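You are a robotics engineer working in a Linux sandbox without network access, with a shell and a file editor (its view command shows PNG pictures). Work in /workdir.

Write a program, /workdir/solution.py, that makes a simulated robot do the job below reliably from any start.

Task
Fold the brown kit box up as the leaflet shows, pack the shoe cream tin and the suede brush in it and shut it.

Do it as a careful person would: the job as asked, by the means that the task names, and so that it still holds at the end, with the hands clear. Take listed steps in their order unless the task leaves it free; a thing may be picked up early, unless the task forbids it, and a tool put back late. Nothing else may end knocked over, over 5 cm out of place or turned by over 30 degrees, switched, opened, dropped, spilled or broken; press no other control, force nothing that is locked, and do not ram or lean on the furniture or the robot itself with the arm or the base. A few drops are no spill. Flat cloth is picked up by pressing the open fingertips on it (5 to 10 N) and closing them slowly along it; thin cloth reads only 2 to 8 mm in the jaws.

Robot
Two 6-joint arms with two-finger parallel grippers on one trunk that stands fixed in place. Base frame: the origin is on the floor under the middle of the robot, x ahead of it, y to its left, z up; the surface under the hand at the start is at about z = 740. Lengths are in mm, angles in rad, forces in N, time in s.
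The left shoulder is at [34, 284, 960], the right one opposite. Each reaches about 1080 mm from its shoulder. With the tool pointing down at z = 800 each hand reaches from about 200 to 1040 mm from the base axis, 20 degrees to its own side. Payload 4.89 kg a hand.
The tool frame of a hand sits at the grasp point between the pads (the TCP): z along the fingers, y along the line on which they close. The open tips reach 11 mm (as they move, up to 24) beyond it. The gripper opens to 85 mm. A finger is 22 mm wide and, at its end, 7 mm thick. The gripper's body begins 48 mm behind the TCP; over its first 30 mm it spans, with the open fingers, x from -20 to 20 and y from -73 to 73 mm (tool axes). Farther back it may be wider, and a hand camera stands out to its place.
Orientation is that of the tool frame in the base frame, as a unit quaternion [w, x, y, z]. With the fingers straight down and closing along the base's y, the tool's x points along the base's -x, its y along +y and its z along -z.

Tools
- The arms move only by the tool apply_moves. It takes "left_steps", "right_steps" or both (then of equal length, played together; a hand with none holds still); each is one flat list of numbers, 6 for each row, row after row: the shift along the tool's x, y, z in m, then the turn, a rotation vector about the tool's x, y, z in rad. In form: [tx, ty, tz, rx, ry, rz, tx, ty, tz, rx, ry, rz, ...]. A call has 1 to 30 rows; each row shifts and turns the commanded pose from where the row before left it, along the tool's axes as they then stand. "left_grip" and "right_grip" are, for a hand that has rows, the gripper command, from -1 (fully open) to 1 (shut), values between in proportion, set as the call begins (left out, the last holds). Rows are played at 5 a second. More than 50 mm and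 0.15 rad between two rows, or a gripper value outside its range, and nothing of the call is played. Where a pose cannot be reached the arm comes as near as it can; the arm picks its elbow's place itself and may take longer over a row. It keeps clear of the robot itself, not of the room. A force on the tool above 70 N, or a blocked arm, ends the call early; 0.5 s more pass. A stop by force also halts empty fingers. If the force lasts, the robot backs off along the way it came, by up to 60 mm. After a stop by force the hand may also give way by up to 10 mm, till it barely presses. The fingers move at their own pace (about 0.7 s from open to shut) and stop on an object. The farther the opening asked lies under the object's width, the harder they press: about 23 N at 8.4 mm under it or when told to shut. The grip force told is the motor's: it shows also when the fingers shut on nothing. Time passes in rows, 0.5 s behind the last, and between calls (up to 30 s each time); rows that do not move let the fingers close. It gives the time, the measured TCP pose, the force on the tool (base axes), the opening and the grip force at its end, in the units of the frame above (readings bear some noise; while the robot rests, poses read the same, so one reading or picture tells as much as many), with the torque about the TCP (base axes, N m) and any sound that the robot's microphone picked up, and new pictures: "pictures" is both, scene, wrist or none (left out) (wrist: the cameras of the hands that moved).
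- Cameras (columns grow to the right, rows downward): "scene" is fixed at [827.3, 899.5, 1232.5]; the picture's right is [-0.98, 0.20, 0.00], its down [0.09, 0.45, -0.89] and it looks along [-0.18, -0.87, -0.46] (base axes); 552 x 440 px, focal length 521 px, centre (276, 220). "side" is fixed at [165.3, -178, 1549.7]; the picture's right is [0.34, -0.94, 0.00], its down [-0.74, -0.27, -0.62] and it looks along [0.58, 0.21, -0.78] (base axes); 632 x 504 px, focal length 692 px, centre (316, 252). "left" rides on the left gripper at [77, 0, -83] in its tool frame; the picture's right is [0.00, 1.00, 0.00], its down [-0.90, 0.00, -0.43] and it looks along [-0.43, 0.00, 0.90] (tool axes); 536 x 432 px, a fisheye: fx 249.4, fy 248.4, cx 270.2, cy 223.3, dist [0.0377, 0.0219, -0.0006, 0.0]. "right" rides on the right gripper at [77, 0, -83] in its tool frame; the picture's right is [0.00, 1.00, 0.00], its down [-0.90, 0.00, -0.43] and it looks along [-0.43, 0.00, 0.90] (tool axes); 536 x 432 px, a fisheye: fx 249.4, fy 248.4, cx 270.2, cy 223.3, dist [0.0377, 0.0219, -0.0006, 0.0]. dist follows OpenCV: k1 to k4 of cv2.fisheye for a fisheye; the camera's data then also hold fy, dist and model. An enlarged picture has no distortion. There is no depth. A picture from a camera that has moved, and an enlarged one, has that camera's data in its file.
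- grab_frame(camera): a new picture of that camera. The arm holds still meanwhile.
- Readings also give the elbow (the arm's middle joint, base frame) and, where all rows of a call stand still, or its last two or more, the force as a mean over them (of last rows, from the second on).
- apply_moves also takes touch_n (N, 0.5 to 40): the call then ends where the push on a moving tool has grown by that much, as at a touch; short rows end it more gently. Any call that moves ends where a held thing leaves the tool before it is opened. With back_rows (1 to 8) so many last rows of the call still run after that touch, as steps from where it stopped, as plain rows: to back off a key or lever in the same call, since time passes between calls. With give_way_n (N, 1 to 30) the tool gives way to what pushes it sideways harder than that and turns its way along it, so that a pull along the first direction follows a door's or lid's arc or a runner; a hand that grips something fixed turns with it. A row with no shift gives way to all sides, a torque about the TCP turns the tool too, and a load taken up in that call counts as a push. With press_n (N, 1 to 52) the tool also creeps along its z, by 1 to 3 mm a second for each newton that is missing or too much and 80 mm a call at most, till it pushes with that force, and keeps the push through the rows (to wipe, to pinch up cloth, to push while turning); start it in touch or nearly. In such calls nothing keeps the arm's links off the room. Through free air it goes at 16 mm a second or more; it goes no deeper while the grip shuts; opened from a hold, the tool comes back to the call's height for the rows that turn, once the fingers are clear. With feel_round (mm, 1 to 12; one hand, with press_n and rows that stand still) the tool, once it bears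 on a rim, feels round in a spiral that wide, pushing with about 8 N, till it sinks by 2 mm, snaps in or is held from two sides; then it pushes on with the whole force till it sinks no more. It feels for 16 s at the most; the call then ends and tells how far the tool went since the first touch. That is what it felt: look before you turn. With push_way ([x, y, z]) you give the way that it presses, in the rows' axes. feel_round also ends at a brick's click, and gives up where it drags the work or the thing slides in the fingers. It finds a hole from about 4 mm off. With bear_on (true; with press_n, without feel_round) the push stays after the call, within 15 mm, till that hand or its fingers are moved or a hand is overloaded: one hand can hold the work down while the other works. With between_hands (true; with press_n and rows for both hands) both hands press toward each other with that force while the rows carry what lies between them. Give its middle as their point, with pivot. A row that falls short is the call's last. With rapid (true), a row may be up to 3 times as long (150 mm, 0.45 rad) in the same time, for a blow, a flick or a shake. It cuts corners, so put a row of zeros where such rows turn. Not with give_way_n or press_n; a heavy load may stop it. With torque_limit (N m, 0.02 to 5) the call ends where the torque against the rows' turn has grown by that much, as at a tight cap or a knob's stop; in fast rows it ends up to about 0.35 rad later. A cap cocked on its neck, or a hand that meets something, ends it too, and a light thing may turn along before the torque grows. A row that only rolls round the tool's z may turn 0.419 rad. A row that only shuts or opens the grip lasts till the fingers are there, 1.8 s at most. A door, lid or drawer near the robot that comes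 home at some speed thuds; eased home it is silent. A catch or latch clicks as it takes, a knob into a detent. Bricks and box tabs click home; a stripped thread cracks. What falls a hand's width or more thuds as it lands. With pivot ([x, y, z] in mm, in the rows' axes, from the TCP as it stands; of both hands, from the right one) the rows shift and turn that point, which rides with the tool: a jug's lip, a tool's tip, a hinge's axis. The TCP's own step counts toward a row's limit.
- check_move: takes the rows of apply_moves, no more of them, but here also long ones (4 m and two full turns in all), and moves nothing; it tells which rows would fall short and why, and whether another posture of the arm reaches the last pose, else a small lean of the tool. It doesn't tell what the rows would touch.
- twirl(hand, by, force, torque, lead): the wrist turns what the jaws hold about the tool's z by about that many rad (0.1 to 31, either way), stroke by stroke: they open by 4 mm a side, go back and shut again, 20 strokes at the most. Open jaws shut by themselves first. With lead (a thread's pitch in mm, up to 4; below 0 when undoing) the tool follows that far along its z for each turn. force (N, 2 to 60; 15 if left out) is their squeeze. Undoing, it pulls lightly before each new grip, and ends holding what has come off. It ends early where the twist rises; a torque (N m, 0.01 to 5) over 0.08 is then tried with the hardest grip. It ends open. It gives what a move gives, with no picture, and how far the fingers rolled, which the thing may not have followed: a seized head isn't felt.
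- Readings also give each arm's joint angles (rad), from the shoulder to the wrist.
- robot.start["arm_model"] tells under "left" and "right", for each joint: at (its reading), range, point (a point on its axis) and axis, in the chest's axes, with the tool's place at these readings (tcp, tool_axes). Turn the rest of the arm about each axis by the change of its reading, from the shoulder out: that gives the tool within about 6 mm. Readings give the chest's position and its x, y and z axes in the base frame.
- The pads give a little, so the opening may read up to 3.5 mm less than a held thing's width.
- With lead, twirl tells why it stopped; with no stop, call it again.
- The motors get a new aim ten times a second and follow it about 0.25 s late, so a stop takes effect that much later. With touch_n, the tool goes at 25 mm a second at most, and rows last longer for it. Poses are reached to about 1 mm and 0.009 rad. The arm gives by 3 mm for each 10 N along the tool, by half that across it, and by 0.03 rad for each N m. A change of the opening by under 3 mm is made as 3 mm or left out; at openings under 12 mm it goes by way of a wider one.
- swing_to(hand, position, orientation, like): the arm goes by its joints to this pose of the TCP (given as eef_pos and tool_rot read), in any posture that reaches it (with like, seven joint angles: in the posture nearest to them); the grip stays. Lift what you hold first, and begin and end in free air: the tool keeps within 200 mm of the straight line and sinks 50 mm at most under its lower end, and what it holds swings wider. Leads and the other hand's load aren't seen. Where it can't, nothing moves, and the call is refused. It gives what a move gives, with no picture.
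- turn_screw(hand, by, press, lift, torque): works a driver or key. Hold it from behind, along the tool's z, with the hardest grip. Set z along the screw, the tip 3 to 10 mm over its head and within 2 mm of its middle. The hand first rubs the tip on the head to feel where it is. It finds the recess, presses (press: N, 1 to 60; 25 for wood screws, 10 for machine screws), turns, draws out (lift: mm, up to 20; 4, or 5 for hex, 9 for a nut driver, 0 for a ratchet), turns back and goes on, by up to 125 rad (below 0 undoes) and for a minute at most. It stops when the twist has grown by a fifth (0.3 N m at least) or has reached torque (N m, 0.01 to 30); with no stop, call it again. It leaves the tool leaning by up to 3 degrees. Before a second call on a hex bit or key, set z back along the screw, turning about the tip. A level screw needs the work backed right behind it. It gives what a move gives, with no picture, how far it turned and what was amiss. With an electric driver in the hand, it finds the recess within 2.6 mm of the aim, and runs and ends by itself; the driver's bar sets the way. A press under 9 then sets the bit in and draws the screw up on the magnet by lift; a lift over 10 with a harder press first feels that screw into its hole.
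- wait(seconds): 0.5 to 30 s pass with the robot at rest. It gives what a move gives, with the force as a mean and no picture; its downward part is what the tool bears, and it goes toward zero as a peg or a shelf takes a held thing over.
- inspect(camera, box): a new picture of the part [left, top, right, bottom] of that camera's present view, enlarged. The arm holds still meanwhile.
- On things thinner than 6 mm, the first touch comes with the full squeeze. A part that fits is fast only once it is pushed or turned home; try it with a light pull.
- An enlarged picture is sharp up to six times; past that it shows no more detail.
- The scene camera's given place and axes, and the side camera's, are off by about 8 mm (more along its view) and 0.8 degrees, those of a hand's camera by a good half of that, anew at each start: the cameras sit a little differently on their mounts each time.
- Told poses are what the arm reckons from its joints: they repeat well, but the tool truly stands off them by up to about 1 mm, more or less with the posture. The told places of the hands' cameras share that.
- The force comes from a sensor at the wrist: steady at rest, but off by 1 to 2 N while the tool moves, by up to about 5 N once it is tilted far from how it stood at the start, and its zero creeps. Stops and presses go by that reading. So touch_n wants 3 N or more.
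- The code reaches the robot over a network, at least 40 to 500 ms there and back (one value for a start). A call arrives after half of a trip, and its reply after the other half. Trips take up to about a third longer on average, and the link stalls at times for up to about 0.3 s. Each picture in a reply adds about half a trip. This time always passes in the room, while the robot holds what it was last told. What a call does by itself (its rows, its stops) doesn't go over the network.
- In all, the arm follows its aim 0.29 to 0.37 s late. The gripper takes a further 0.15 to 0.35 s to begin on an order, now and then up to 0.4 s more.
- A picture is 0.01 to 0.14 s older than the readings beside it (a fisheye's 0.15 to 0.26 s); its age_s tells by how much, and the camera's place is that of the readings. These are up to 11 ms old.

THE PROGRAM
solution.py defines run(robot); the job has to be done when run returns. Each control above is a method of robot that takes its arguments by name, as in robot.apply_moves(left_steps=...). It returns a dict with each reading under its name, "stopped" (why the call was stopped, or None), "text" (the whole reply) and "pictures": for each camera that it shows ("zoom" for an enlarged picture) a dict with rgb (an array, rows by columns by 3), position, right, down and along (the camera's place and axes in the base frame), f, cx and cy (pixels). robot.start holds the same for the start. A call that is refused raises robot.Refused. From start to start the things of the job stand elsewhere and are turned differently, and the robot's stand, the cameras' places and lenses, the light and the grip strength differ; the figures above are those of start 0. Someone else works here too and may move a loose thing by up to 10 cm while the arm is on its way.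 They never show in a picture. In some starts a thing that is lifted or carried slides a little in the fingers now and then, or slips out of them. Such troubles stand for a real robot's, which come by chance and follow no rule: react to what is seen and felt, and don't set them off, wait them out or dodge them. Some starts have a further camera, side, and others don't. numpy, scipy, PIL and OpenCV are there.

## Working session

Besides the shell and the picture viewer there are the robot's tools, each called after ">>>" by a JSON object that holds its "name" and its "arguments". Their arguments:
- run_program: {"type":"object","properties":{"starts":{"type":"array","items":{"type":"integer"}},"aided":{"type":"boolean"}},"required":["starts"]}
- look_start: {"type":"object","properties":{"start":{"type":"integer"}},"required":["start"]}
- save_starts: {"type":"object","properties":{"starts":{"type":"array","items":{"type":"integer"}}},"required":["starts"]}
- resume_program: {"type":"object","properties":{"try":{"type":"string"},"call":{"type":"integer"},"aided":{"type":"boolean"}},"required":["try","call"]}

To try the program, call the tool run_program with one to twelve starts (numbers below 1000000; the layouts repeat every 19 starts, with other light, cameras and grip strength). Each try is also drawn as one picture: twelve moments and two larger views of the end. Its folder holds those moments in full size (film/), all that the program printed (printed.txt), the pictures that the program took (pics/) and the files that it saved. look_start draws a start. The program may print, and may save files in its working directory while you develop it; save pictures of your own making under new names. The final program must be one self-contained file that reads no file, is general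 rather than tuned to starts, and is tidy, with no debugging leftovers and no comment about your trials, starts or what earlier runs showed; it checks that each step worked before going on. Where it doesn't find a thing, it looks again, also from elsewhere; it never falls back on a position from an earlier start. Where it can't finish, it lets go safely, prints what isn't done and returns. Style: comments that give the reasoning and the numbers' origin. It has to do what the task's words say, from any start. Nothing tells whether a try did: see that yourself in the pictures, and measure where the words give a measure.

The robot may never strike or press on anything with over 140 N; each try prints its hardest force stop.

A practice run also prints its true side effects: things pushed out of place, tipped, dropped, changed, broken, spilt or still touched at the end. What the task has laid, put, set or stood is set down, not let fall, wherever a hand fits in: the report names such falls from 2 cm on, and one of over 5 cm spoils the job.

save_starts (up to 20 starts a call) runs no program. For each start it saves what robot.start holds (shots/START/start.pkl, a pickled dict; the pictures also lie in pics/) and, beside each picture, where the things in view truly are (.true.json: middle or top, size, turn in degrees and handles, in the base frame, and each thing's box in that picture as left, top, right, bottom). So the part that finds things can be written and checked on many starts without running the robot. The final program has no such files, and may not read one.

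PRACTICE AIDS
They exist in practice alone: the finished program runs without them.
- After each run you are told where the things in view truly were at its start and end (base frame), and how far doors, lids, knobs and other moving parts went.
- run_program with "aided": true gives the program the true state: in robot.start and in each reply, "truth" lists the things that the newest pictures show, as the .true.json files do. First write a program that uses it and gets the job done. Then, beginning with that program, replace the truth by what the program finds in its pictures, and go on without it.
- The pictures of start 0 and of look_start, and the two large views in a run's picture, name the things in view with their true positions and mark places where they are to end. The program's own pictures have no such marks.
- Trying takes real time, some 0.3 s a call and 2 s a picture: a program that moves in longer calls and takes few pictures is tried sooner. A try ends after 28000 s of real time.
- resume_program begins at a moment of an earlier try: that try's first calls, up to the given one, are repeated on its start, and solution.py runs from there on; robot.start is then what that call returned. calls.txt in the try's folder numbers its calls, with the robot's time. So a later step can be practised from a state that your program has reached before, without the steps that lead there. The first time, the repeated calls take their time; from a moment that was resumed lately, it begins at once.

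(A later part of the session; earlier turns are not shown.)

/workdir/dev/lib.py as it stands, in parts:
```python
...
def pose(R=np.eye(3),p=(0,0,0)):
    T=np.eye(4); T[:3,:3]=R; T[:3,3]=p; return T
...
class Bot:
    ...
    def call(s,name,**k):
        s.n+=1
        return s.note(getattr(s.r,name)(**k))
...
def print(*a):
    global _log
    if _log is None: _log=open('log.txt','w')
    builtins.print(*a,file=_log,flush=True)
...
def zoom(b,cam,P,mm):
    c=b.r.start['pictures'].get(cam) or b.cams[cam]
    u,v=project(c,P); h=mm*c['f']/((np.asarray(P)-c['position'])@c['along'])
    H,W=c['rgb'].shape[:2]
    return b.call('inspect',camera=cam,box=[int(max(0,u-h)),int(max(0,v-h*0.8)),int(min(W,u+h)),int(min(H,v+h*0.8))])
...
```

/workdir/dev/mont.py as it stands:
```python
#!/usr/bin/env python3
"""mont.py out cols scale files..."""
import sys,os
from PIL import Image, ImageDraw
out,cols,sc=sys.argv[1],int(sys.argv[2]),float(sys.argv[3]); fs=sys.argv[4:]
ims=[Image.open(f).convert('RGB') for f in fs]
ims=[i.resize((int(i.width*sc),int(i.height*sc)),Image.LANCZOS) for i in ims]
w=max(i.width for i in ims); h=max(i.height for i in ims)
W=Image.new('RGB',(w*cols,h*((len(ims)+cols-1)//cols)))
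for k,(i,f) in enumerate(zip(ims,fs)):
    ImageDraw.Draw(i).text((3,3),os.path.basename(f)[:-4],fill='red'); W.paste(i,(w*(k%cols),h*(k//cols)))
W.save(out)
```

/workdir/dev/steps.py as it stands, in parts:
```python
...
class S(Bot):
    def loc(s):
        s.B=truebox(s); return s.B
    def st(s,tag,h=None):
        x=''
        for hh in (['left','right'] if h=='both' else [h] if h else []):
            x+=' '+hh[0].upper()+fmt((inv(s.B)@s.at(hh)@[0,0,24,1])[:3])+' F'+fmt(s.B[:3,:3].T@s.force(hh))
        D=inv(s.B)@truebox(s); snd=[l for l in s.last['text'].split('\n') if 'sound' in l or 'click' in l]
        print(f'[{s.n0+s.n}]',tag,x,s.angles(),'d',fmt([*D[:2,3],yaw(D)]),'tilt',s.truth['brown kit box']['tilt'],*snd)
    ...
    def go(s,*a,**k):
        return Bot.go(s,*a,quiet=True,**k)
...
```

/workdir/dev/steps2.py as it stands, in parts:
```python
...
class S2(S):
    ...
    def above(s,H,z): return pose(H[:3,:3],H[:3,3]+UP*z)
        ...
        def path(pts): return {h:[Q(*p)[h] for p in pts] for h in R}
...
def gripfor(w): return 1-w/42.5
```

```bash
cd /workdir; cat dev/lib.py dev/steps.py dev/arm.py
```

```text
import numpy as np, json, pickle
from scipy.spatial.transform import Rotation as Rot
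np.set_printoptions(precision=1, suppress=True, linewidth=200)
def unit(v): v=np.asarray(v,float); return v/np.linalg.norm(v)
def pose(R=np.eye(3),p=(0,0,0)):
    T=np.eye(4); T[:3,:3]=R; T[:3,3]=p; return T
def rot(axis,deg): return Rot.from_rotvec(unit(axis)*np.radians(deg)).as_matrix()
def inv(T): return pose(T[:3,:3].T,-T[:3,:3].T@T[:3,3])
def quat2R(q): return Rot.from_quat([q[1],q[2],q[3],q[0]]).as_matrix()
def R2quat(R): q=Rot.from_matrix(R).as_quat(); return [q[3],q[0],q[1],q[2]]
def axes(z,x):
    z=unit(z); x=unit(np.asarray(x,float)-np.dot(x,z)*z); return np.column_stack([x,np.cross(z,x),z])
def between(A,B,s):
    r=Rot.from_matrix(A[:3,:3].T@B[:3,:3]).as_rotvec()
    return pose(A[:3,:3]@Rot.from_rotvec(r*s).as_matrix(),A[:3,3]+(B[:3,3]-A[:3,3])*s)
def dist(A,B):
    return np.linalg.norm(A[:3,3]-B[:3,3]), Rot.from_matrix(A[:3,:3].T@B[:3,:3]).magnitude()
def row(A,B):
    D=inv(A)@B
    return list(D[:3,3]/1000)+list(Rot.from_matrix(D[:3,:3]).as_rotvec())
SHORT={'left side':'LS','right side':'RS','left front ear':'LFE','right front ear':'RFE','left back ear':'LBE','right back ear':'RBE','front wall':'FW','wall top':'WT','inner wall':'IW','back wall':'BW','lid':'LID','lid flap':'FLAP','left lid wing':'LW','right lid wing':'RW'}
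class Bot:
    def __init__(s,robot):
        s.r=robot; s.last=dict(robot.start); s.truth={}
        s.note(robot.start)
        s.cmd={h:s.at(h) for h in('left','right')}
        s.n=0
    def note(s,r):
        s.last.update(r)
        s.fresh=set()
        for t in r.get('truth') or []:
            s.truth[t['name']]=t; s.fresh.add(t['name'])
        return r
    def call(s,name,**k):
        s.n+=1
        return s.note(getattr(s.r,name)(**k))
    def at(s,h): return pose(quat2R(s.last[h+'_tool_rot']),s.last[h+'_eef_pos'])
    def force(s,h): return np.array(s.last[h+'_ft_force'])
    def box(s):
        T=s.truth; b=T['brown kit box']; a=np.radians(b['yaw'])
        return pose(rot([0,0,1],np.degrees(a)),[b['centre'][0],b['centre'][1],740])
    hide=()
    def angles(s):
        return ' '.join(f"{SHORT[n[14:]]}={t['now']:.0f}" for n,t in sorted(s.truth.items()) if 'now' in t and n in s.fresh and abs(t['now'])>0.6 and SHORT[n[14:]] not in s.hide)
    def show(s,tag='',cam='side'):
        s.call('grab_frame',camera=cam)
        b=s.truth['brown kit box']
        print(f'[{s.n}] {tag}:',s.angles(),'| box',b['centre'],b['yaw'],b['tilt'])
    def go(s,left=None,right=None,mm=45,rad=0.14,hold=0,quiet=False,sync=False,**k):
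        """left/right: a pose or list of poses (same length) in base frame"""
        P={h:([p] if isinstance(p,np.ndarray) else list(p)) for h,p in(('left',left),('right',right)) if p is not None}
        cur={h:s.cmd[h] for h in P}; rows={h:[] for h in P}
        for i in range(len(next(iter(P.values())))):
            n=1
            for h in P:
                d,a=dist(cur[h],P[h][i]); n=max(n,int(np.ceil(d/mm-1e-6)),int(np.ceil(a/rad-1e-6)))
            for h in P:
                A=cur[h]
                for j in range(1,n+1):
                    B=between(A,P[h][i],j/n); rows[h].append(row(cur[h],B)); cur[h]=B
        for h in P: rows[h]+=[[0]*6]*hold
        N=len(next(iter(rows.values())))
        for i in range(0,N,30):
            r=s.call('apply_moves',**{h+'_steps':[float(x) for rw in rows[h][i:i+30] for x in rw] for h in P},**k)
            if r['stopped']: 
                break
        for h in P:
            s.cmd[h]=s.at(h) if (r['stopped'] or 'press_n' in k) else cur[h]
            if sync and np.linalg.norm(s.force(h))<2.5: s.cmd[h]=s.at(h)
            d,a=dist(s.at(h),cur[h])
            if (not quiet and (d>4 or a>0.04)) or r['stopped'] or s.extra(r): print(f'   [{s.n}] {h} off {d:.1f}mm {a:.3f}rad ', (r['stopped'] or '')[:70], s.extra(r))
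        return r
    def extra(s,r):
        return ' | '.join(l for l in r['text'].split('\n') if not l.startswith(('left_','right_','chest','time_s','stopped in','stops so far')) and 'joints allow' not in l)
import builtins
_log=None
def print(*a):
    global _log
    if _log is None: _log=open('log.txt','w')
    builtins.print(*a,file=_log,flush=True)
TIP=24.
def tip(R,p): return pose(R,np.array(p,float)-R[:,2]*TIP)

def fmt(v): return '('+','.join(f'{x:.1f}' for x in v)+')'
def project(c,P):
    d=np.asarray(P,float)-c['position']; x=d@c['right']; y=d@c['down']; z=d@c['along']
    if c.get('model')=='fisheye':
        r=np.hypot(x,y)+1e-9; t=np.arctan2(r,z); k=c['dist']; td=t*(1+k[0]*t**2+k[1]*t**4+k[2]*t**6+k[3]*t**8)
        return np.stack([c['cx']+c['f']*td*x/r,c['cy']+c['fy']*td*y/r],-1)
    return np.stack([c['cx']+c['f']*x/z,c['cy']+c['f']*y/z],-1)
def zoom(b,cam,P,mm):
    c=b.r.start['pictures'].get(cam) or b.cams[cam]
    u,v=project(c,P); h=mm*c['f']/((np.asarray(P)-c['position'])@c['along'])
    H,W=c['rgb'].shape[:2]
    return b.call('inspect',camera=cam,box=[int(max(0,u-h)),int(max(0,v-h*0.8)),int(min(W,u+h)),int(min(H,v+h*0.8))])
PIV={'left side':(-96.5,0),'right side':(96.5,0),'front wall':(0,-81.7),'back wall':(0,81.7)}
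def truebox(b):
    T=b.truth; P=[(0,0)]; Q=[T['brown kit box']['centre'][:2]]
    for n,p in PIV.items():
        if 'brown kit box '+n in b.fresh: P.append(p); Q.append(T['brown kit box '+n]['pivot'][:2])
    P=np.array(P,float); Q=np.array(Q,float); p=P-P.mean(0); q=Q-Q.mean(0)
    a=np.arctan2((p[:,0]*q[:,1]-p[:,1]*q[:,0]).sum(),(p*q).sum()) if len(P)>2 else np.radians(T['brown kit box']['yaw'])
    R=rot([0,0,1],np.degrees(a)); return pose(R,[*(Q.mean(0)-R[:2,:2]@P.mean(0)),740])
def yaw(B): return np.degrees(np.arctan2(B[1,0],B[0,0]))
from lib import *
UP=np.array([0,0,1.]); T=2.7; RC=4.5
X=np.array([1.,0,0]); Y=np.array([0,1.,0])
SH={'left':np.array([60,420.]),'right':np.array([60,-420.])}
def rollof(h,Tp):
    """angle of the camera side about the vertical, from the direction to the own shoulder"""
    z=Tp[:3,2]; ax=np.cross(z,-UP); s=np.linalg.norm(ax)
    Rl=Rot.from_rotvec(ax/s*np.arctan2(s,-z[2])).as_matrix() if s>1e-9 else np.eye(3)
    x=Rl@Tp[:3,0]; d=SH[h]-Tp[:2,3]
    return (np.degrees(np.arctan2(x[1],x[0])-np.arctan2(d[1],d[0]))+180)%360-180
class S(Bot):
    def loc(s):
        s.B=truebox(s); return s.B
    def st(s,tag,h=None):
        x=''
        for hh in (['left','right'] if h=='both' else [h] if h else []):
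            x+=' '+hh[0].upper()+fmt((inv(s.B)@s.at(hh)@[0,0,24,1])[:3])+' F'+fmt(s.B[:3,:3].T@s.force(hh))
        D=inv(s.B)@truebox(s); snd=[l for l in s.last['text'].split('\n') if 'sound' in l or 'click' in l]
        print(f'[{s.n0+s.n}]',tag,x,s.angles(),'d',fmt([*D[:2,3],yaw(D)]),'tilt',s.truth['brown kit box']['tilt'],*snd)
    n0=0
    def P(s,R,p,c=(0,0,24)): return s.B@pose(R,np.array(p,float)-R@np.array(c,float))
    def travel(s,zs=150,grips={},**goal):
        """up, over with the roll kept inside its range, down"""
        paths={}
        for h,G in goal.items():
            A=s.cmd[h].copy(); z=740+zs+24
            A1=A.copy(); A1[2,3]=max(A[2,3],z); G1=G.copy(); G1[2,3]=max(G[2,3],z)
            r0,r1=rollof(h,A1),rollof(h,G1); mid=[]
            for f in (1/3,2/3):
                M=between(A1,G1,f); zz=unit(A1[:3,2]*(1-f)+G1[:3,2]*f); M[:3,:3]=axes(zz,[1,0.01,0])
                M[:3,:3]=M[:3,:3]@rot([0,0,1],-(r0+(r1-r0)*f-rollof(h,M))); mid.append(M)
            paths[h]=[A1,*mid,G1,G]
        return s.go(**paths,**{h+'_grip':g for h,g in grips.items()},hold=2,sync=True)
    def hold(s,h,p,lean,cam,N=30):
        R=axes(-unit(UP+np.tan(np.radians(22))*np.array(lean,float)),cam)
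        c=(np.sign(-R[2,0])*6.5,0,19.5)
        return R,np.array([*p,T+RC]),c,N
    def press(s,h,H):
        R,p,c,N=H
        s.go(**{h:s.P(R,p+[0,0,2],c)},hold=1)
        s.go(**{h:s.P(R,p-[0,0,0.3*N],c)},mm=4,hold=1); s.st('hold',h)
    def go(s,*a,**k):
        return Bot.go(s,*a,quiet=True,**k)
def setup(s,w,Wp,hh,H,grip=1):
    s.travel(grips={w:grip,hh:1},**{w:Wp,hh:s.P(H[0],H[1]+[0,0,20],H[2])})
    s.press(hh,H)
def lifter(s,w,o,u,L,cam):
    R=axes(-UP,cam); c=np.array([-6.5*np.sign(R[:,0]@u),0,19.5])
    return lambda r,z: s.P(R,o+u*r+UP*z,c)
def frictionlift(s,w,Q,L,a1=27,a2=45,ov=4.5,rest=7):
    s.go(**{w:[Q(L+RC+7,60),Q(L+RC+7,RC+3)]})
    s.go(**{w:Q(L+RC+7,RC-1.5)},mm=3,hold=1)
    dz=s.at(w)[2,3]-Q(0,RC)[2,3]; z=RC+dz+0.2
    arc=lambda a,a0,ov:Q(L*np.cos(np.radians(a))+RC-ov,z+L*(np.sin(np.radians(a))-np.sin(np.radians(a0))))
    s.go(**{w:[Q(L+RC+6,z),Q(L+RC+2,z)]+[arc(a,0,ov) for a in (0,0,*np.linspace(0,a1,8)[1:])]},mm=5,hold=1); s.st(f'pass1 dz={dz:.1f}',w)
    s.go(**{w:[Q(L+RC+7,z+L*np.sin(np.radians(a1))),Q(L+RC+7,z+4),Q(L+RC+6,z)]},mm=15,hold=1); s.st('off',w)
    s.go(**{w:[arc(a,rest,ov-1) for a in np.linspace(rest,a2,8)]},mm=6,hold=1); s.st('pass2',w)
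def around(Q,a,rho):
    t=np.radians(a); n=RC+T/2
    return Q(rho*np.cos(t)+n*np.sin(t),T/2+rho*np.sin(t)-n*np.cos(t))
def side(s,sg,top=137):
    w,hh=('left','right') if sg<0 else ('right','left'); u=sg*X
    s.loc(); Q=lifter(s,w,u*96.5,u,51.3,u if sg<0 else -u)
    setup(s,w,Q(62,100),hh,s.hold(hh,(-sg*25,0),-u,-u if sg>0 else -u))
    s.loc(); frictionlift(s,w,Q,51.3)
    s.go(**{w:[around(Q,a,r) for a,r in((55,46),(65,43),*[(a,42) for a in np.linspace(80,top,6)])]},mm=8,hold=3); s.st('over',w)
    s.go(**{w:[around(Q,a,42) for a in (120,100,80,60)]+[Q(55,45),Q(55,80)]},mm=15,hold=1); s.st('rest',w)
def ear(s,w,sx,sy,top=160):
    R=axes(-UP,-X if sx<0 else -X)
    def Q(a,z=12,rho=38):
        t=np.radians(a); d=np.array([-sx*np.sin(t),sy*np.cos(t),0]); n=np.array([sx*np.cos(t),sy*np.sin(t),0])
        return s.P(R,np.array([sx*(96.5+3),sy*78.2,z])+d*rho+n*13.5)
    s.travel(zs=70,**{w:Q(-28,70)})
    s.go(**{w:[Q(-28)]+[Q(a) for a in np.linspace(-10,90,8)]},mm=12,hold=1); s.st('ear90',w)
    s.go(**{w:[Q(a) for a in np.linspace(100,top,6)]},mm=10,hold=3); s.st('eartop',w)
    s.go(**{w:[Q(top-15),Q(top-15,70)]},mm=15,hold=1); s.st('earrest',w)
from lib import *
UP=np.array([0,0,1.])
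def hand_balls(w):
    g=w/2; k=44+w*0.1
    B=[(0,0,-80,30),(0,0,-125,42),(81,0,-96,22),(55,0,-112,12),(-38,0,-100,27),(0,0,-165,44),(0,0,-205,44),(0,0,-242,50),(0,0,-275,46)]
    for s in(1,-1): B+=[(0,s*(g+2),12-w*.15,12),(0,s*(g+4),-8-w*.1,13),(0,s*(g*0.8+14),-35,21),(0,s*k,-66,23),(0,s*(k-5),-88,22)]
    return np.array(B,float)
class Arm:
    def __init__(s,hand):
        s.sg=1 if hand=='left' else -1; s.S=np.array([60,420.*s.sg,960])
    def solve(s,T):
        z=T[:3,2]; W=T[:3,3]-242*z; d=W-s.S; r=np.hypot(*d[:2])
        f=np.arctan2(d[1],d[0])+s.sg*np.arcsin(min(1,134/r))
        e=np.array([np.cos(f),np.sin(f),0]); l=np.cross(UP,e); n=-s.sg*l
        a=unit(np.cross(z,l)); V=W-100*a; U=V-127*n
        q=np.array([(U-s.S)@e,(U-s.S)[2]]); D=np.linalg.norm(q); Dc=min(D,816)
        al=np.arctan2(q[1],q[0])+np.arccos((425**2+Dc**2-392**2)/(2*425*Dc))
        E=s.S+425*(np.cos(al)*e+np.sin(al)*UP)
        roll=np.degrees(np.arctan2(np.cross(-a,T[:3,0])@z,-a@T[:3,0]))
        return W,V,U,E,n,roll,817-D
    def balls(s,T,w=0):
        W,V,U,E,n,roll,reach=s.solve(T); H=hand_balls(w); H[:,:3]=H[:,:3]@T[:3,:3].T+T[:3,3]
        seg=lambda A,B,r,k:np.column_stack([A+(B-A)*np.linspace(0,1,k)[:,None],np.full(k,r)])
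        return np.vstack([H,seg(W,V+(V-W)*.25,46,4),seg(V,U-n*20,48,4),seg(U,E,48,8),seg(E+n*131,s.S+n*138,65,7)]),roll,reach
ARM={h:Arm(h) for h in('left','right')}
def gap(A,B): return (np.linalg.norm(A[:,None,:3]-B[None,:,:3],axis=2)-A[:,None,3]-B[None,:,3]).min()
if __name__=='__main__':
    import builtins,glob
    h,out,am=pickle.load(open(glob.glob('/workdir/runs/013*/hand.pkl')[0],'rb'))
    for T,c,l in out:
        for hh in ARM:
            TT=pose(quat2R(l[hh+'_tool_rot']),l[hh+'_eef_pos']); r=ARM[hh].solve(TT)
            builtins.print(hh,r[3]+7*r[4],l[hh+'_elbow'],round(r[5],1),round(np.degrees(l[hh+'_joint angles'][-1]),1),round(r[6]))
```

```bash
cd /workdir; cat dev/steps2.py solution.py
```

```text
from steps import *
from arm import ARM,gap
HS=('left','right'); OTHER={'left':'right','right':'left'}
def dirv(d): return np.array([np.cos(np.radians(d)),np.sin(np.radians(d)),0])
def sn(a): return np.sin(np.radians(a))
def cs(a): return np.cos(np.radians(a))
def leaned(u,deg,cam): return axes(-(UP*cs(deg)+np.array(u,float)*sn(deg)),cam)
class S2(S):
    def leaf(s,Bl):
        t=s.truth.get('leaflet')
        if t is None: return 999
        u=dirv(t['yaw']); n=np.cross(UP,u); c=np.array([*t['centre'][:2],740])
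        if n@(c-s.B[:3,3])<0: n=-n
        d=Bl[:,:3]-(c-n*96.5); a=np.abs(d@u)-210; f=d[:,2]*sn(27)-(d@n)*cs(27); z=d[:,2]-265; bk=d@n-193
        m=np.column_stack([a,f,z,bk]); return (np.where(m.max(1)>0,np.linalg.norm(np.maximum(m,0),axis=1),m.max(1))-Bl[:,3]).min()
    def margin(s,plan,w={},why=False):
        n=max(len(v) for v in plan.values()); m={}
        Bs={h:[ARM[h].balls(T,w.get(h,0)) for T in plan[h]] for h in plan}
        for h in Bs:
            m[h+' roll']=min(172-abs(b[1]) for b in Bs[h])*2; m[h+' reach']=min(b[2] for b in Bs[h])-10; m[h+' leaf']=min(s.leaf(b[0]) for b in Bs[h])
        if len(Bs)==2: m['gap']=min(gap(Bs['left'][min(i,len(Bs['left'])-1)][0],Bs['right'][min(i,len(Bs['right'])-1)][0]) for i in range(n))
        k=min(m,key=m.get)
        return (k,round(m[k])) if why else m[k]
    def best(s,opts,w={},enough=25):
        """opts: (cost, plan, payload)"""
        sc=[min(s.margin(p,w),enough)-c-0.01*sum(abs(ARM[h].solve(p[h][0])[5]) for h in p) for c,p,_ in opts]; i=int(np.argmax(sc))
        print('   plan',i,'of',len(opts),s.margin(opts[i][1],w,True)); return opts[i][2]
    def holders(s,h,pts,u,leans=(0,12,24)):
        for p in pts:
            for ln in leans:
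                for cam in range(0,360,45):
                    R=leaned(u,ln,dirv(cam))
                    low=np.array([11*np.sign(round(-R[2,0],3)),5.7*np.sign(round(-R[2,1],3)),24])
                    yield ln*0.2,s.P(R,[*p,T],low)
    def bear(s,h,H,N):
        s.go(**{h:pose(H[:3,:3],H[:3,3]+UP*1.5)},hold=1)
        s.call('apply_moves',**{h+'_steps':[0.]*30},press_n=N,bear_on=True,push_way=list(map(float,-H[2,:3]))); s.cmd[h]=s.at(h); s.st('bear',h)
    def unbear(s,h,up=60):
        A=s.at(h); s.cmd[h]=A; s.go(**{h:pose(A[:3,:3],A[:3,3]+UP*up)},hold=2,sync=True)
    def above(s,H,z): return pose(H[:3,:3],H[:3,3]+UP*z)
    def pair(s,hx,L,y,top,rho):
        s.loc(); R={'left':axes(-UP,-X),'right':axes(-UP,X)}; sg={'left':-1,'right':1}; dz={'left':0,'right':0}
        def Q(r,z): return {h:s.P(R[h],(sg[h]*(hx+r+11),y,z+dz[h])) for h in R}
        def path(pts): return {h:[Q(*p)[h] for p in pts] for h in R}
        def ar(a): return rho*cs(a)+1.35*sn(a), 1.35+rho*sn(a)-1.35*cs(a)
        print('   pair',s.margin(path([(L+8,0),ar(top)]),why=True))
        s.travel(grips=dict(left=1,right=1),**Q(L+8,30))
        s.go(**Q(L+8,3),hold=2,sync=True)
        s.go(**Q(L+8,-1.5),mm=3,hold=2)
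        for h in R: dz[h]=s.at(h)[2,3]-24-740
        s.go(**path([(L+8,.3),(L+2,.3),(L-3,.3)]),mm=3,hold=2); s.st('squeeze','both')
        s.go(**path([(L*cs(a)+1.35*sn(a)-ov,.3+L*sn(a)) for a,ov in((2,3),(5,5),(9,7.5),(14,8),(19,8),(24,8),(28,8),(32,8))]),mm=4,hold=2); s.st('pass1','both')
        s.go(**path([(L*cs(a)-ov,.3+L*sn(a)) for a,ov in((30,0),(20,-1),(12,-2))]+[(L+6,L*sn(12)),(L+6,.5)]),mm=12,hold=1); s.st('off','both')
        s.go(**path([(L-3,.5),(L*cs(20)-4,L*sn(20)-8),(L*cs(30)-4,L*sn(30)-9),(L*cs(40)-3,L*sn(40)-12)]),mm=4,hold=1); s.st('pass2','both')
        s.go(**path([(L*cs(55),L*sn(55)-17),(L*cs(70),rho-8)]+[ar(a) for a in np.linspace(90,top,6)]),mm=6,hold=4); s.st('over','both')
        s.go(**path([ar(a) for a in np.linspace(top,60,6)]+[(L*cs(55)+4,ar(60)[1]),(L*cs(55)+4,90)]),mm=14,hold=2); s.st('rest','both')
    def ears(s,sx,top=160):
        s.loc(); opts=[]
        def Q(R,sy,a,z=12,rho=38):
            d=np.array([-sx*sn(a),sy*cs(a),0]); n=np.array([sx*cs(a),sy*sn(a),0])
            return s.P(R,np.array([sx*(96.5+3),sy*78.2,z])+d*rho+n*(1.35+11*abs(n[0])+5.7*abs(n[1])))
        w='right' if sx>0 else 'left'; hh=OTHER[w]
        for cam in(sx*X,-sx*X):
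            R=axes(-UP,cam); W=[Q(R,sy,a) for sy in(-1,1) for a in(-30,90,top)]
            for c,H in s.holders(hh,[(-sx*55,0)],-sx*X): opts.append((c,{w:W,hh:[H]},(R,H)))
        R,H=s.best(opts)
        s.travel(grips={w:1,hh:1},**{w:Q(R,-1,-32,75),hh:s.above(H,20)}); s.bear(hh,H,25); s.loc()
        for sy in(-1,1):
            s.go(**{w:[Q(R,sy,-32,75),Q(R,sy,-32)]})
            s.go(**{w:[Q(R,sy,a) for a in np.linspace(-10,top,14)]},mm=12,hold=3); s.st('eartop',w)
            s.go(**{w:[Q(R,sy,a) for a in np.linspace(top,65,6)]+[Q(R,sy,65,75)]},mm=20,hold=1); s.st('earrest',w)
        s.unbear(hh,100)
    def pry(s,w,Q,u,L,passes):
        s.go(**{w:Q(L+8,3)},hold=2,sync=True); s.go(**{w:Q(L+8,-1.5)},mm=3,hold=2); dz=s.at(w)[2,3]-764+.1
        r=L+3; push=lambda: s.force(w)@(s.B[:3,:3]@u)
        for N,arc,extra in passes:
            s.go(**{w:[Q(r+4,dz),Q(r,dz)]},mm=3,hold=2)
            for i in range(8):
                if push()>N-1.5: break
                r-=np.clip((N-push())/3.5,.7,3); s.go(**{w:Q(r,dz)},hold=2)
            s.st(f'seated {r-L:.1f}',w)
            A=lambda a,e:Q(r-L*(1-cs(a))+1.35*sn(a)-e,dz+L*sn(a))
            s.go(**{w:[A(a,extra*min(1,a/20)) for a in arc]},mm=6,hold=2); s.st('pass',w)
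            s.go(**{w:[A(a,extra*min(1,a/20)-2) for a in np.linspace(arc[-1],arc[-1]*.3,5)]+[Q(r+10,L*sn(arc[-1]*.3))]},mm=10,hold=1); s.st('off',w)
            r+=3
    def bear(s,h,H,N,approach=True):
        if approach: s.go(**{h:pose(H[:3,:3],H[:3,3]+UP*1.5)},hold=1)
        inward=unit([*(SH[h]-H[:2,3]),0])
        s.call('apply_moves',**{h+'_steps':[0.]*30},press_n=N,bear_on=True,push_way=list(map(float,H[:3,:3].T@unit(-UP+0.22*inward)))); s.cmd[h]=s.at(h); s.st('bear',h)
    def front(s):
        s.loc(); opts=[]; L=104.1; W=50
        def Q(R,x,r,z,w=0): return s.P(R,(x,-81.7-r-11,z),(0,0,tiplen(w)))
        def K(R,sy,x,y,z,w=W): return s.P(R,(x,y,z),(0,sy*w/2,tiplen(w)))
        for w in HS:
            hh=OTHER[w]
            for sx in(-1,1):
                for ch in(Y,-Y):
                    H=s.P(leaned(-sx*X,1.5,ch),(sx*96.5,30,4))
                    for c1 in(90,-90):
                        for turn in(90,-90):
                            R1,R2=axes(-UP,dirv(c1)),axes(-UP,dirv(c1+turn)); sy=np.sign(R2[1,1]); xp=sy*R1[0,1]*W/2-sx*10
                            Wp=[Q(R1,sx*16,L+8,0),Q(R1,-sx*10,-45,55,W),K(axes(-UP,dirv(c1+turn/2)),sy,xp,-43,55),K(R2,sy,xp,-40,55),K(R2,sy,xp,-50,17)]
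                            opts.append((0,{w:Wp,hh:[H]},(w,hh,sx,c1,turn,sy,xp,H)))
        w,hh,sx,c1,turn,sy,xp,H=s.best(opts,dict(left=W,right=W)); R1,R2=axes(-UP,dirv(c1)),axes(-UP,dirv(c1+turn))
        s.travel(grips={w:1,hh:gripfor(45)},**{w:Q(R1,sx*16,L+8,30),hh:s.above(H,70)})
        s.go(**{hh:H},hold=1); s.go(**{hh:H},hold=4,**{hh+'_grip':1}); s.st('pinched',hh)
        s.bear(hh,H,35,False); s.loc()
        s.pry(w,lambda r,z:Q(R1,sx*16,r,z),-Y,L,((12,(2,10,16,21),3),(9,(2,10,20,30,40,50,55),3))); s.loc()
        x=-sx*10
        s.go(**{w:Q(R1,x,L+8,22,W)},hold=3,**{w+'_grip':gripfor(W)})
        s.go(**{w:[Q(R1,x,L*cs(a)+1.35,L*sn(a)-10,W) for a in(25,40,55,70,85)]},mm=10,hold=1); s.st('up',w)
        for f in(0,15,30,45,60,75,90):
            cy,cz=-81.7+3*sn(f),52.35+3*(1-f/90); rho=42
            s.go(**{w:Q(R1,x,-81.7-(cy+rho*sn(f)-1.35*cs(f)),cz+rho*cs(f)+1.35*sn(f),W)},mm=8,hold=1); s.st(f'roll {f}',w)
        s.go(**{w:[K(axes(-UP,dirv(c1+turn*t)),sy,xp,-48+8*t,53.7) for t in np.linspace(0,1,7)]},hold=1); s.st('swivel',w)
        for ww,y,z in((50,-40,42),(44,-41,36),(38,-46,28),(30,-54,20),(20,-64,16),(0,-78.4,16)):
            s.go(**{w:K(R2,sy,xp,y,z,ww)},mm=5,hold=3,**{w+'_grip':gripfor(ww)}); s.st(f'close {s.last[w+"_gripper_width"]}',w)
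        s.show()
        s.go(**{w:s.cmd[w]},hold=3,**{w+'_grip':gripfor(35)}); s.st('opened',w)
        s.go(**{w:s.above(s.cmd[w],90)},hold=1)
        s.cmd[hh]=s.at(hh); s.go(**{hh:s.above(s.cmd[hh],3)},hold=3,**{hh+'_grip':gripfor(35)}); s.unbear(hh,120); s.show()
def tiplen(w): return 24-0.92*(56.9-np.sqrt(57.15**2-(w/2-5)**2))
def gripfor(w): return 1-w/42.5
import sys; sys.path.insert(0,'/workdir/dev')
from steps2 import *
def run(robot):
    s=S2(robot); s.n0=31; s.hide=('LBE','RBE')
    s.truth.setdefault('leaflet',dict(centre=[843,-138,873],yaw=-138))
    s.front()
```

```bash
cd /workdir; ls runs/021_start6 runs/021_start6/pics runs/021_start6/film; cat runs/021_start6/log.txt | cut -c1-220; ls tmp
```

```text
runs/021_start6:
calls.txt
film
film.png
log.txt
pics
printed.txt
solution.py

runs/021_start6/film:
00_0s.png
01_13s.png
02_38s.png
03_52s.png
04_64s.png
05_83s.png
06_96s.png
07_115s.png
08_129s.png
09_147s.png
10_173s.png
11_189s.png

runs/021_start6/pics:
046_side.json
046_side.png
089_side.json
089_side.png
095_side.json
095_side.png
   plan 18 of 32 ('gap', 19)
[34] pinched  L(-96.4,29.8,4.3) F(-0.5,-0.2,0.4) LFE=91 LS=91 RFE=86 RS=72 WT=1 d (0.1,-0.3,-0.0) tilt 0
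[35] bear  L(-96.4,29.9,4.0) F(-0.2,-2.0,34.8) LFE=91 LS=91 RFE=86 RS=72 WT=1 d (0.1,-0.3,-0.0) tilt 0
[40] seated -1.1  R(-15.1,-199.4,-0.9) F(1.3,-11.0,2.7) LFE=91 LS=91 RFE=86 RS=72 d (-0.3,0.7,0.0) tilt 0
[41] pass  R(-14.9,-190.1,36.4) F(2.8,-10.8,2.9) FW=8 IW=13 LFE=91 LS=91 RFE=86 RS=72 WT=13 d (-0.2,1.1,0.3) tilt 0
[42] off  R(-15.4,-205.8,11.3) F(-0.3,0.3,0.2) IW=1 LFE=91 LS=91 RFE=86 RS=72 WT=1 d (-0.2,1.1,0.3) tilt 0
[45] seated -0.9  R(-15.3,-198.8,-0.6) F(1.1,-8.1,0.6) IW=1 LFE=91 LS=91 RFE=86 RS=72 WT=1 d (-0.2,1.1,0.3) tilt 0
[46] pass  R(-15.9,-150.1,85.6) F(0.3,-3.3,0.8) FW=47 IW=10 LFE=91 LS=91 RFE=86 RS=72 WT=11 d (-0.5,1.3,0.5) tilt 0
[47] off  R(-15.1,-205.7,29.5) F(-0.3,0.1,0.4) FW=21 IW=1 LFE=91 LS=91 RFE=86 RS=72 WT=1 d (-0.5,1.3,0.5) tilt 0
[49] up  R(9.9,-103.4,90.8) F(-0.2,-2.0,-0.8) FW=79 IW=6 LFE=91 LS=91 RFE=86 RS=72 WT=7 d (0.5,0.7,0.1) tilt 0
[50] roll 0  R(10.1,-93.9,94.7) F(0.3,-1.2,-0.4) FW=85 IW=6 LFE=91 LS=91 RFE=88 RS=72 WT=6 d (0.5,0.7,0.1) tilt 0
[51] roll 15  R(10.5,-83.3,92.7) F(-0.3,-2.9,-0.5) FW=90 IW=6 LFE=91 LS=91 RFE=92 RS=72 WT=7 d (0.5,0.7,0.1) tilt 0
[52] roll 30  R(10.5,-71.7,89.2) F(0.7,-3.5,2.7) FW=91 IW=13 LFE=102 LS=91 RFE=95 RS=72 WT=16 d (0.5,0.7,0.1) tilt 0
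[53] roll 45  R(10.4,-62.4,82.7) F(0.7,-3.7,2.9) FW=91 IW=13 LFE=108 LS=91 RFE=100 RS=72 WT=30 d (0.5,0.7,0.1) tilt 0
[54] roll 60  R(10.5,-54.2,74.2) F(0.3,-3.6,2.2) FW=91 IW=13 LFE=108 LS=91 RFE=105 RS=74 WT=45 d (0.5,0.7,0.1) tilt 0
[55] roll 75  R(10.6,-49.4,64.3) F(0.7,-3.9,4.2) FW=91 IW=13 LFE=109 LS=91 RFE=112 RS=78 WT=59 d (0.6,0.8,-0.0) tilt 0
[56] roll 90  R(10.5,-46.5,53.8) F(0.1,-1.6,6.3) FW=91 IW=13 LFE=108 LS=91 RFE=117 RS=84 WT=72 d (0.6,0.8,-0.0) tilt 0
[57] swivel  R(35.6,-63.7,52.7) F(-1.2,0.7,2.8) FW=89 IW=11 LFE=91 LS=91 RFE=114 RS=86 WT=77 d (0.5,0.7,0.1) tilt 0
[58] close 50.4  R(35.6,-62.5,44.0) F(0.7,0.3,9.1) FW=90 IW=11 LFE=91 LS=91 RFE=115 RS=92 WT=86 d (0.5,0.7,0.1) tilt 0
[59] close 46.4  R(35.8,-59.5,43.5) F(0.9,-1.1,17.8) FW=90 IW=13 LFE=91 LS=91 RFE=114 RS=92 WT=85 d (0.5,0.7,0.1) tilt 0
[60] close 42.8  R(35.6,-61.1,43.5) F(1.2,-2.7,31.6) FW=90 IW=20 LFE=92 LS=91 RFE=113 RS=92 WT=81 d (0.5,0.7,0.1) tilt 0
   [30] right off 1.8mm 0.007rad  stopped in row 5 (right hand): the held thing left the tool; the comma 
[61] close 31.0  R(35.8,-68.4,21.0) F(0.9,0.0,0.5) FW=89 IW=62 LFE=91 LS=91 RFE=90 RS=89 WT=83 d (0.5,0.7,0.1) tilt 0
[62] close 20.9  R(35.2,-73.3,18.2) F(2.2,-0.5,4.9) FW=89 IW=69 LFE=90 LS=91 RFE=90 RS=89 WT=92 d (0.3,0.5,0.2) tilt 0
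[63] close 17.6  R(35.0,-76.1,18.8) F(0.1,5.3,3.6) FW=89 IW=84 LFE=90 LS=91 RFE=90 RS=89 WT=82 d (0.3,-0.2,-0.2) tilt 0
[33] : FW=89 IW=85 LFE=90 LS=91 RFE=90 RS=89 WT=82 | box [628.0, 95.0, 741.0] -55.0 0
[65] opened  R(34.7,-76.0,18.9) F(-1.3,2.7,0.5) FW=88 IW=76 LFE=90 LS=91 RFE=89 RS=88 WT=76 d (0.3,-0.2,-0.2) tilt 0
[38] : FW=52 IW=47 LFE=90 LS=82 RFE=86 RS=78 WT=51 | box [628.0, 92.0, 741.0] -55.0 0
a.png
b.png
geo.py
r003.png
r007.png
rect.py
scenes0.png
scenes1.png
top.py
```

```bash
cd /workdir; python3 -c "
import json
t=json.load(open('shots/6/pics/000_scene.true.json'))
for x in t['things']: print(json.dumps(x)[:420])
"
```

```text
{"name": "brown kit box", "centre": [620.0, 88.0, 741.0], "size": [193.0, 163.0, 3.0], "yaw": -55.0, "tilt": 0, "foot_top_z": [740.0, 743.0], "box": [175, 225, 320, 301]}
{"name": "shoe cream tin", "centre": [395.0, -33.0, 750.0], "size": [54.0, 54.0, 21.0], "yaw": -147.0, "tilt": 0, "foot_top_z": [740.0, 761.0], "box": [338, 204, 366, 225]}
{"name": "brown kit box inside", "top": [622.0, 89.0, 743.0], "size": [166.0, 126.0], "yaw": -55.0}
{"name": "suede brush", "centre": [420.0, -164.0, 752.0], "size": [85.0, 30.0, 24.0], "yaw": -61.0, "tilt": 0, "foot_top_z": [740.0, 764.0], "box": [306, 178, 341, 200]}
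{"name": "brown kit box left lid wing", "centre": [730.0, 302.0, 741.0], "handles": [[731.0, 321.0, 741.0]], "moves": "turns", "axis": [0.82, 0.57, 0.0], "pivot": [739.0, 284.0, 741.0], "now": 0.0, "shut_open": [90.0, 0.0], "box": [135, 315, 222, 371]}
{"name": "brown kit box left back ear", "centre": [638.0, 250.0, 741.0], "handles": [[662.0, 254.0, 741.0]], "moves": "turns", "axis": [0.57, -0.82, 0.0], "pivot": [614.0, 234.0, 741.0], "now": 0.0, "shut_open": [90.0, 0.0], "box": [223, 300, 273, 328]}
{"name": "brown kit box lid", "centre": [792.0, 209.0, 741.0], "moves": "turns", "axis": [0.57, -0.82, 0.0], "pivot": [729.0, 165.0, 741.0], "now": 0.0, "shut_open": [90.0, 0.0], "box": [64, 266, 222, 364]}
{"name": "brown kit box lid flap", "centre": [872.0, 265.0, 741.0], "handles": [[883.0, 273.0, 741.0]], "moves": "turns", "axis": [0.57, -0.82, 0.0], "pivot": [854.0, 253.0, 741.0], "now": 0.0, "shut_open": [90.0, 0.0], "box": [41, 305, 128, 373]}
{"name": "brown kit box back wall", "centre": [708.0, 150.0, 741.0], "moves": "turns", "axis": [0.57, -0.82, 0.0], "pivot": [687.0, 135.0, 741.0], "now": -0.0, "shut_open": [90.0, 0.0], "box": [149, 255, 250, 315]}
{"name": "brown kit box left side", "centre": [550.0, 188.0, 741.0], "moves": "turns", "axis": [0.82, 0.57, 0.0], "pivot": [565.0, 167.0, 741.0], "now": 0.0, "shut_open": [90.0, 0.0], "box": [251, 262, 342, 314]}
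{"name": "brown kit box right front ear", "centre": [603.0, -73.0, 741.0], "handles": [[581.0, -83.0, 741.0]], "moves": "turns", "axis": [-0.57, 0.82, 0.0], "pivot": [627.0, -57.0, 741.0], "now": -0.0, "shut_open": [90.0, 0.0], "box": [227, 210, 264, 225]}
{"name": "brown kit box right lid wing", "centre": [859.0, 119.0, 741.0], "handles": [[877.0, 113.0, 741.0]], "moves": "turns", "axis": [-0.82, -0.57, 0.0], "pivot": [845.0, 133.0, 741.0], "now": 0.0, "shut_open": [90.0, 0.0], "box": [66, 265, 148, 301]}
{"name": "leaflet", "centre": [843.0, -138.0, 873.0], "size": [420.0, 193.0, 265.0], "yaw": -138.0, "tilt": 0, "foot_top_z": [740.0, 1005.0], "box": [0, 72, 229, 270]}
{"name": "brown kit box right back ear", "centre": [778.0, 50.0, 741.0], "handles": [[793.0, 66.0, 741.0]], "moves": "turns", "axis": [0.57, -0.82, 0.0], "pivot": [755.0, 33.0, 741.0], "now": 0.0, "shut_open": [90.0, 0.0], "box": [135, 244, 175, 267]}
{"name": "brown kit box inner wall", "centre": [486.0, -6.0, 741.0], "handles": [[472.0, -16.0, 741.0]], "moves": "turns", "axis": [-0.57, 0.82, 0.0], "pivot": [506.0, 8.0, 741.0], "now": -0.0, "shut_open": [90.0, 0.0], "box": [267, 209, 355, 250]}
{"name": "brown kit box wall top", "centre": [509.0, 10.0, 741.0], "moves": "turns", "axis": [-0.57, 0.82, 0.0], "pivot": [512.0, 12.0, 741.0], "now": -0.0, "shut_open": [90.0, 0.0], "box": [265, 216, 340, 251]}
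```

View /workdir/runs/021_start6/pics/089_side.png

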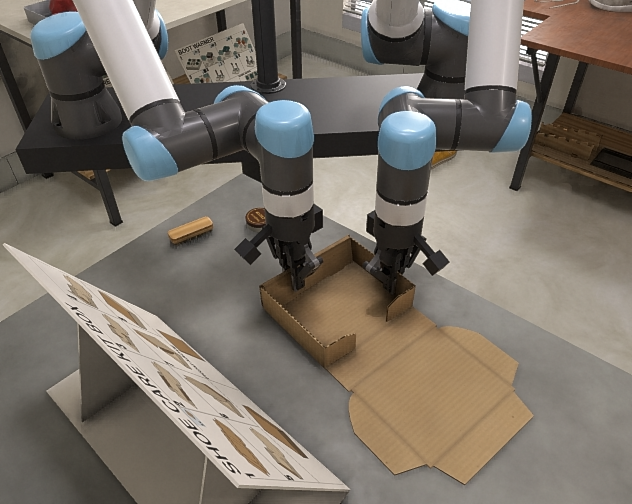

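View /workdir/start0/pics/000_scene.png

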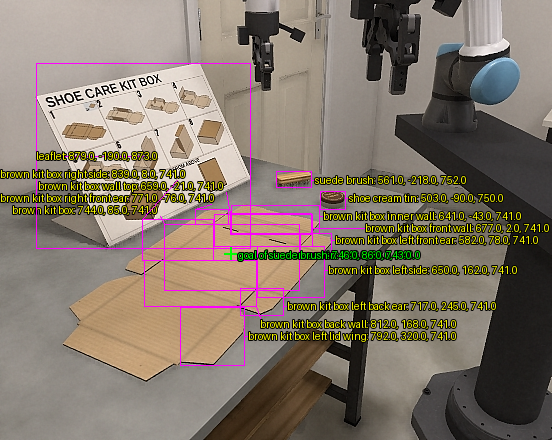

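```bash
cd /workdir; sed -n 60,66p runs/021_start6/calls.txt | cut -c1-300; cat > solution.py <<'E'
import sys; sys.path.insert(0,'/workdir/dev')
from steps2 import *
def run(robot):
    s=S2(robot); s.n0=63; s.hide=('LBE','RBE')
    r=s.call('grab_frame',camera='side'); s.cams=r['pictures']; s.loc()
    print(s.last['right_grip_force'],s.last['right_gripper_width'],s.last['right_wrist_torque'])
    for n in('inner wall','wall top','front wall','right front ear'):
        t=s.truth['brown kit box '+n]; print(n,{k:(fmt((inv(s.B)@[*np.ravel(t[k])[:3],1])[:3])) for k in('centre','pivot','handles') if k in t})
    zoom(s,'side',(s.B@[0,-70,20,1])[:3],75)
    s.call('grab_frame',camera='left'); s.call('grab_frame',camera='right')
    A=s.at('right'); s.cmd['right']=A
    for d in((0,0,-3),(0,0,-6),(0,0,-9),(0,-3,-9),(0,-6,-9)):
        s.go(right=pose(A[:3,:3],A[:3,3]+s.B[:3,:3]@d),hold=3); s.st(f'{d} w={s.last["right_gripper_width"]} g={s.last["right_grip_force"]}','right')
    zoom(s,'side',(s.B@[0,-70,20,1])[:3],75)
E
```

```text
60 170.7 s apply_moves
61 172.9 s apply_moves
62 175.1 s apply_moves
63 177.7 s apply_moves
64 178.2 s grab_frame
65 181.6 s apply_moves
66 183.4 s apply_moves
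```

>>> {"name": "resume_program", "arguments": {"try": "021_start6", "call": 63, "aided": true}}

```text
start 6: the program ran to its end; ended at 192 s after 10 calls; force stops 0; side effects: kit box is still touched; kit box front is still touched; kit box inner is still touched; kit box left side is still touched; picture: runs/022_start6/film.png
truly, at the start (base frame, mm): brown kit box middle [620.0, 88.0, 741.0], turned -55.0 degrees; shoe cream tin middle [395.0, -33.0, 750.0], turned -147.0 degrees; brown kit box inside top [622.0, 89.0, 743.0], turned -55.0 degrees; suede brush middle [420.0, -164.0, 752.0], turned -61.0 degrees; brown kit box left lid wing middle [730.0, 302.0, 741.0], turned to 0.0 degrees (shut 90.0, open 0.0); brown kit box left back ear middle [638.0, 250.0, 741.0], turned to 0.0 degrees (shut 90.0, open 0.0); brown kit box lid middle [792.0, 209.0, 741.0], turned to 0.0 degrees (shut 90.0, open 0.0); brown kit box lid flap middle [872.0, 265.0, 741.0], turned to 0.0 degrees (shut 90.0, open 0.0); brown kit box back wall middle [708.0, 150.0, 741.0], turned to -0.0 degrees (shut 90.0, open 0.0); brown kit box left side middle [550.0, 188.0, 741.0], turned to 0.0 degrees (shut 90.0, open 0.0); brown kit box right front ear middle [603.0, -73.0, 741.0], turned to -0.0 degrees (shut 90.0, open 0.0); brown kit box right lid wing middle [859.0, 119.0, 741.0], turned to 0.0 degrees (shut 90.0, open 0.0); leaflet middle [843.0, -138.0, 873.0], turned -138.0 degrees; brown kit box right back ear middle [778.0, 50.0, 741.0], turned to 0.0 degrees (shut 90.0, open 0.0); brown kit box inner wall middle [486.0, -6.0, 741.0], turned to -0.0 degrees (shut 90.0, open 0.0); brown kit box wall top middle [509.0, 10.0, 741.0], turned to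 -0.0 degrees (shut 90.0, open 0.0)
truly, at the end (base frame, mm): brown kit box middle [627.0, 94.0, 741.0], turned -55.0 degrees; shoe cream tin middle [395.0, -33.0, 750.0], turned -147.0 degrees; brown kit box inside top [629.0, 95.0, 743.0], turned -55.0 degrees; suede brush middle [420.0, -164.0, 752.0], turned -61.0 degrees; brown kit box left side middle [573.0, 174.0, 767.0], turned to 90.7 degrees (shut 90.0, open 0.0); brown kit box wall top middle [563.0, 50.0, 794.0], turned to 71.5 degrees (shut 90.0, open 0.0); brown kit box right front ear middle [601.0, -6.0, 768.0], turned to 89.6 degrees (shut 90.0, open 0.0); brown kit box inner wall middle [565.0, 52.0, 769.0], turned to 108.7 degrees (shut 90.0, open 0.0); brown kit box front wall middle [560.0, 48.0, 767.0], turned to 89.9 degrees (shut 90.0, open 0.0); brown kit box left back ear middle [652.0, 194.0, 767.0], turned to 92.6 degrees (shut 90.0, open 0.0); brown kit box right side middle [683.0, 14.0, 767.0], turned to 88.4 degrees (shut 90.0, open 0.0); brown kit box left front ear middle [525.0, 105.0, 767.0], turned to 89.6 degrees (shut 90.0, open 0.0); brown kit box back wall middle [716.0, 155.0, 742.0], turned to 0.3 degrees (shut 90.0, open 0.0); brown kit box right back ear middle [733.0, 83.0, 768.0], turned to 85.5 degrees (shut 90.0, open 0.0); brown kit box left lid wing middle [739.0, 307.0, 742.0], turned to 0.2 degrees (shut 90.0, open 0.0); brown kit box lid middle [800.0, 213.0, 742.0], turned to -0.3 degrees (shut 90.0, open 0.0)
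truly, parts that move: brown kit box left lid wing turns from 90 (shut) to 0 (open) degrees: 0 at the start, 0 to 0.2 on the way, 0.2 at the end; brown kit box left back ear turns from 90 (shut) to 0 (open) degrees: 0 at the start, 0 to 92.7 on the way, 92.6 at the end; brown kit box lid turns from 90 (shut) to 0 (open) degrees: 0 at the start, -0.3 to 0 on the way, -0.3 at the end; brown kit box lid flap turns from 90 (shut) to 0 (open) degrees: 0 at the start, 0 to 0 on the way, 0 at the end; brown kit box back wall turns from 90 (shut) to 0 (open) degrees: -0 at the start, -0 to 0.3 on the way, 0.3 at the end; brown kit box left side turns from 90 (shut) to 0 (open) degrees: 0 at the start, 0 to 91.3 on the way, 90.7 at the end; brown kit box right front ear turns from 90 (shut) to 0 (open) degrees: -0 at the start, -0 to 117.1 on the way, 89.6 at the end; brown kit box right lid wing turns from 90 (shut) to 0 (open) degrees: 0 at the start, 0 to 0 on the way, 0 at the end
```

```bash
cd /workdir; cat runs/022_start6/log.txt | cut -c1-220; ls runs/022_start6/pics; python3 dev/mont.py tmp/a.png 2 0.8 $(ls runs/022_start6/pics/*.png | tail -4)
```

```text
32.1 17.6 [0.25, -0.46, -0.21]
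inner wall {'centre': '(-0.5,-70.2,29.0)', 'pivot': '(-0.0,-76.6,54.0)', 'handles': '(0.2,-65.8,13.0)'}
wall top {'centre': '(-0.4,-78.8,53.0)', 'pivot': '(-0.4,-82.4,53.0)'}
front wall {'centre': '(-0.4,-82.4,27.0)', 'pivot': '(0.2,-81.6,2.0)'}
right front ear {'centre': '(67.9,-78.7,28.0)', 'pivot': '(97.3,-78.4,28.0)', 'handles': '(44.9,-78.5,24.0)'}
[68] (0, 0, -3) w=16.6 g=27.8  R(34.8,-76.5,18.9) F(-1.1,-1.3,10.7) FW=89 IW=90 LFE=90 LS=91 RFE=90 RS=89 WT=78 d (-0.1,-0.2,-0.1) tilt 0
[69] (0, 0, -6) w=15.8 g=27.2  R(34.8,-76.5,18.7) F(0.8,-1.5,17.1) FW=89 IW=91 LFE=90 LS=91 RFE=90 RS=89 WT=78 d (0.0,0.0,-0.0) tilt 0
[70] (0, 0, -9) w=15.8 g=25.8  R(34.8,-76.5,18.7) F(1.0,-3.5,23.5) FW=89 IW=92 LFE=90 LS=91 RFE=90 RS=88 WT=77 d (0.0,0.0,-0.0) tilt 0
[71] (0, -3, -9) w=14.8 g=23.1  R(34.7,-77.1,18.7) F(-1.7,4.1,22.0) FW=89 IW=96 LFE=90 LS=91 RFE=90 RS=88 WT=75 d (0.0,0.0,-0.0) tilt 0
[72] (0, -6, -9) w=9.7 g=35.1  R(34.7,-79.9,18.2) F(-0.1,7.9,19.8) FW=90 IW=109 LFE=90 LS=91 RFE=90 RS=88 WT=71 d (-0.2,-0.6,-0.2) tilt 0
091_side.json
091_side.png
092_zoom.json
092_zoom.png
093_left.json
093_left.png
094_right.json
094_right.png
101_zoom.json
101_zoom.png
```

View /workdir/tmp/a.png

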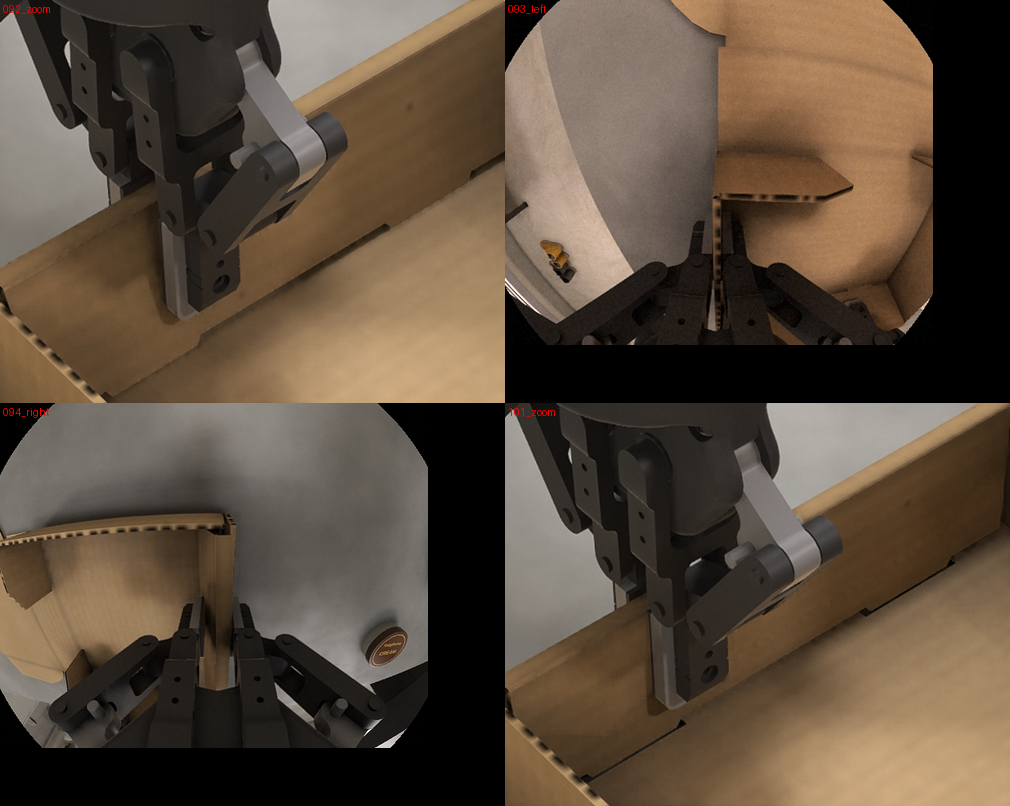

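```bash
cd /workdir; cat > solution.py <<'E'
import sys; sys.path.insert(0,'/workdir/dev')
from steps2 import *
def run(robot):
    s=S2(robot); s.n0=72; s.hide=('LBE','RBE')
    print(robot.start['text'])
    r=s.call('grab_frame',camera='side'); s.cams=r['pictures']; s.loc()
    A=s.at('right'); s.cmd['right']=A
    s.go(right=pose(A[:3,:3],A[:3,3]+s.B[:3,:3]@[0,3,6]),hold=3); s.st(f'w={s.last["right_gripper_width"]} g={s.last["right_grip_force"]}','right')
    for w in (14,20,30):
        s.go(right=s.cmd['right'],hold=4,right_grip=gripfor(w)); s.st(f'w={s.last["right_gripper_width"]} g={s.last["right_grip_force"]}','right')
    s.go(right=s.above(s.cmd['right'],60),hold=2,sync=True); s.st('up','right')
    zoom(s,'side',(s.B@[0,-70,20,1])[:3],75)
E
```

```text
(no output)
```

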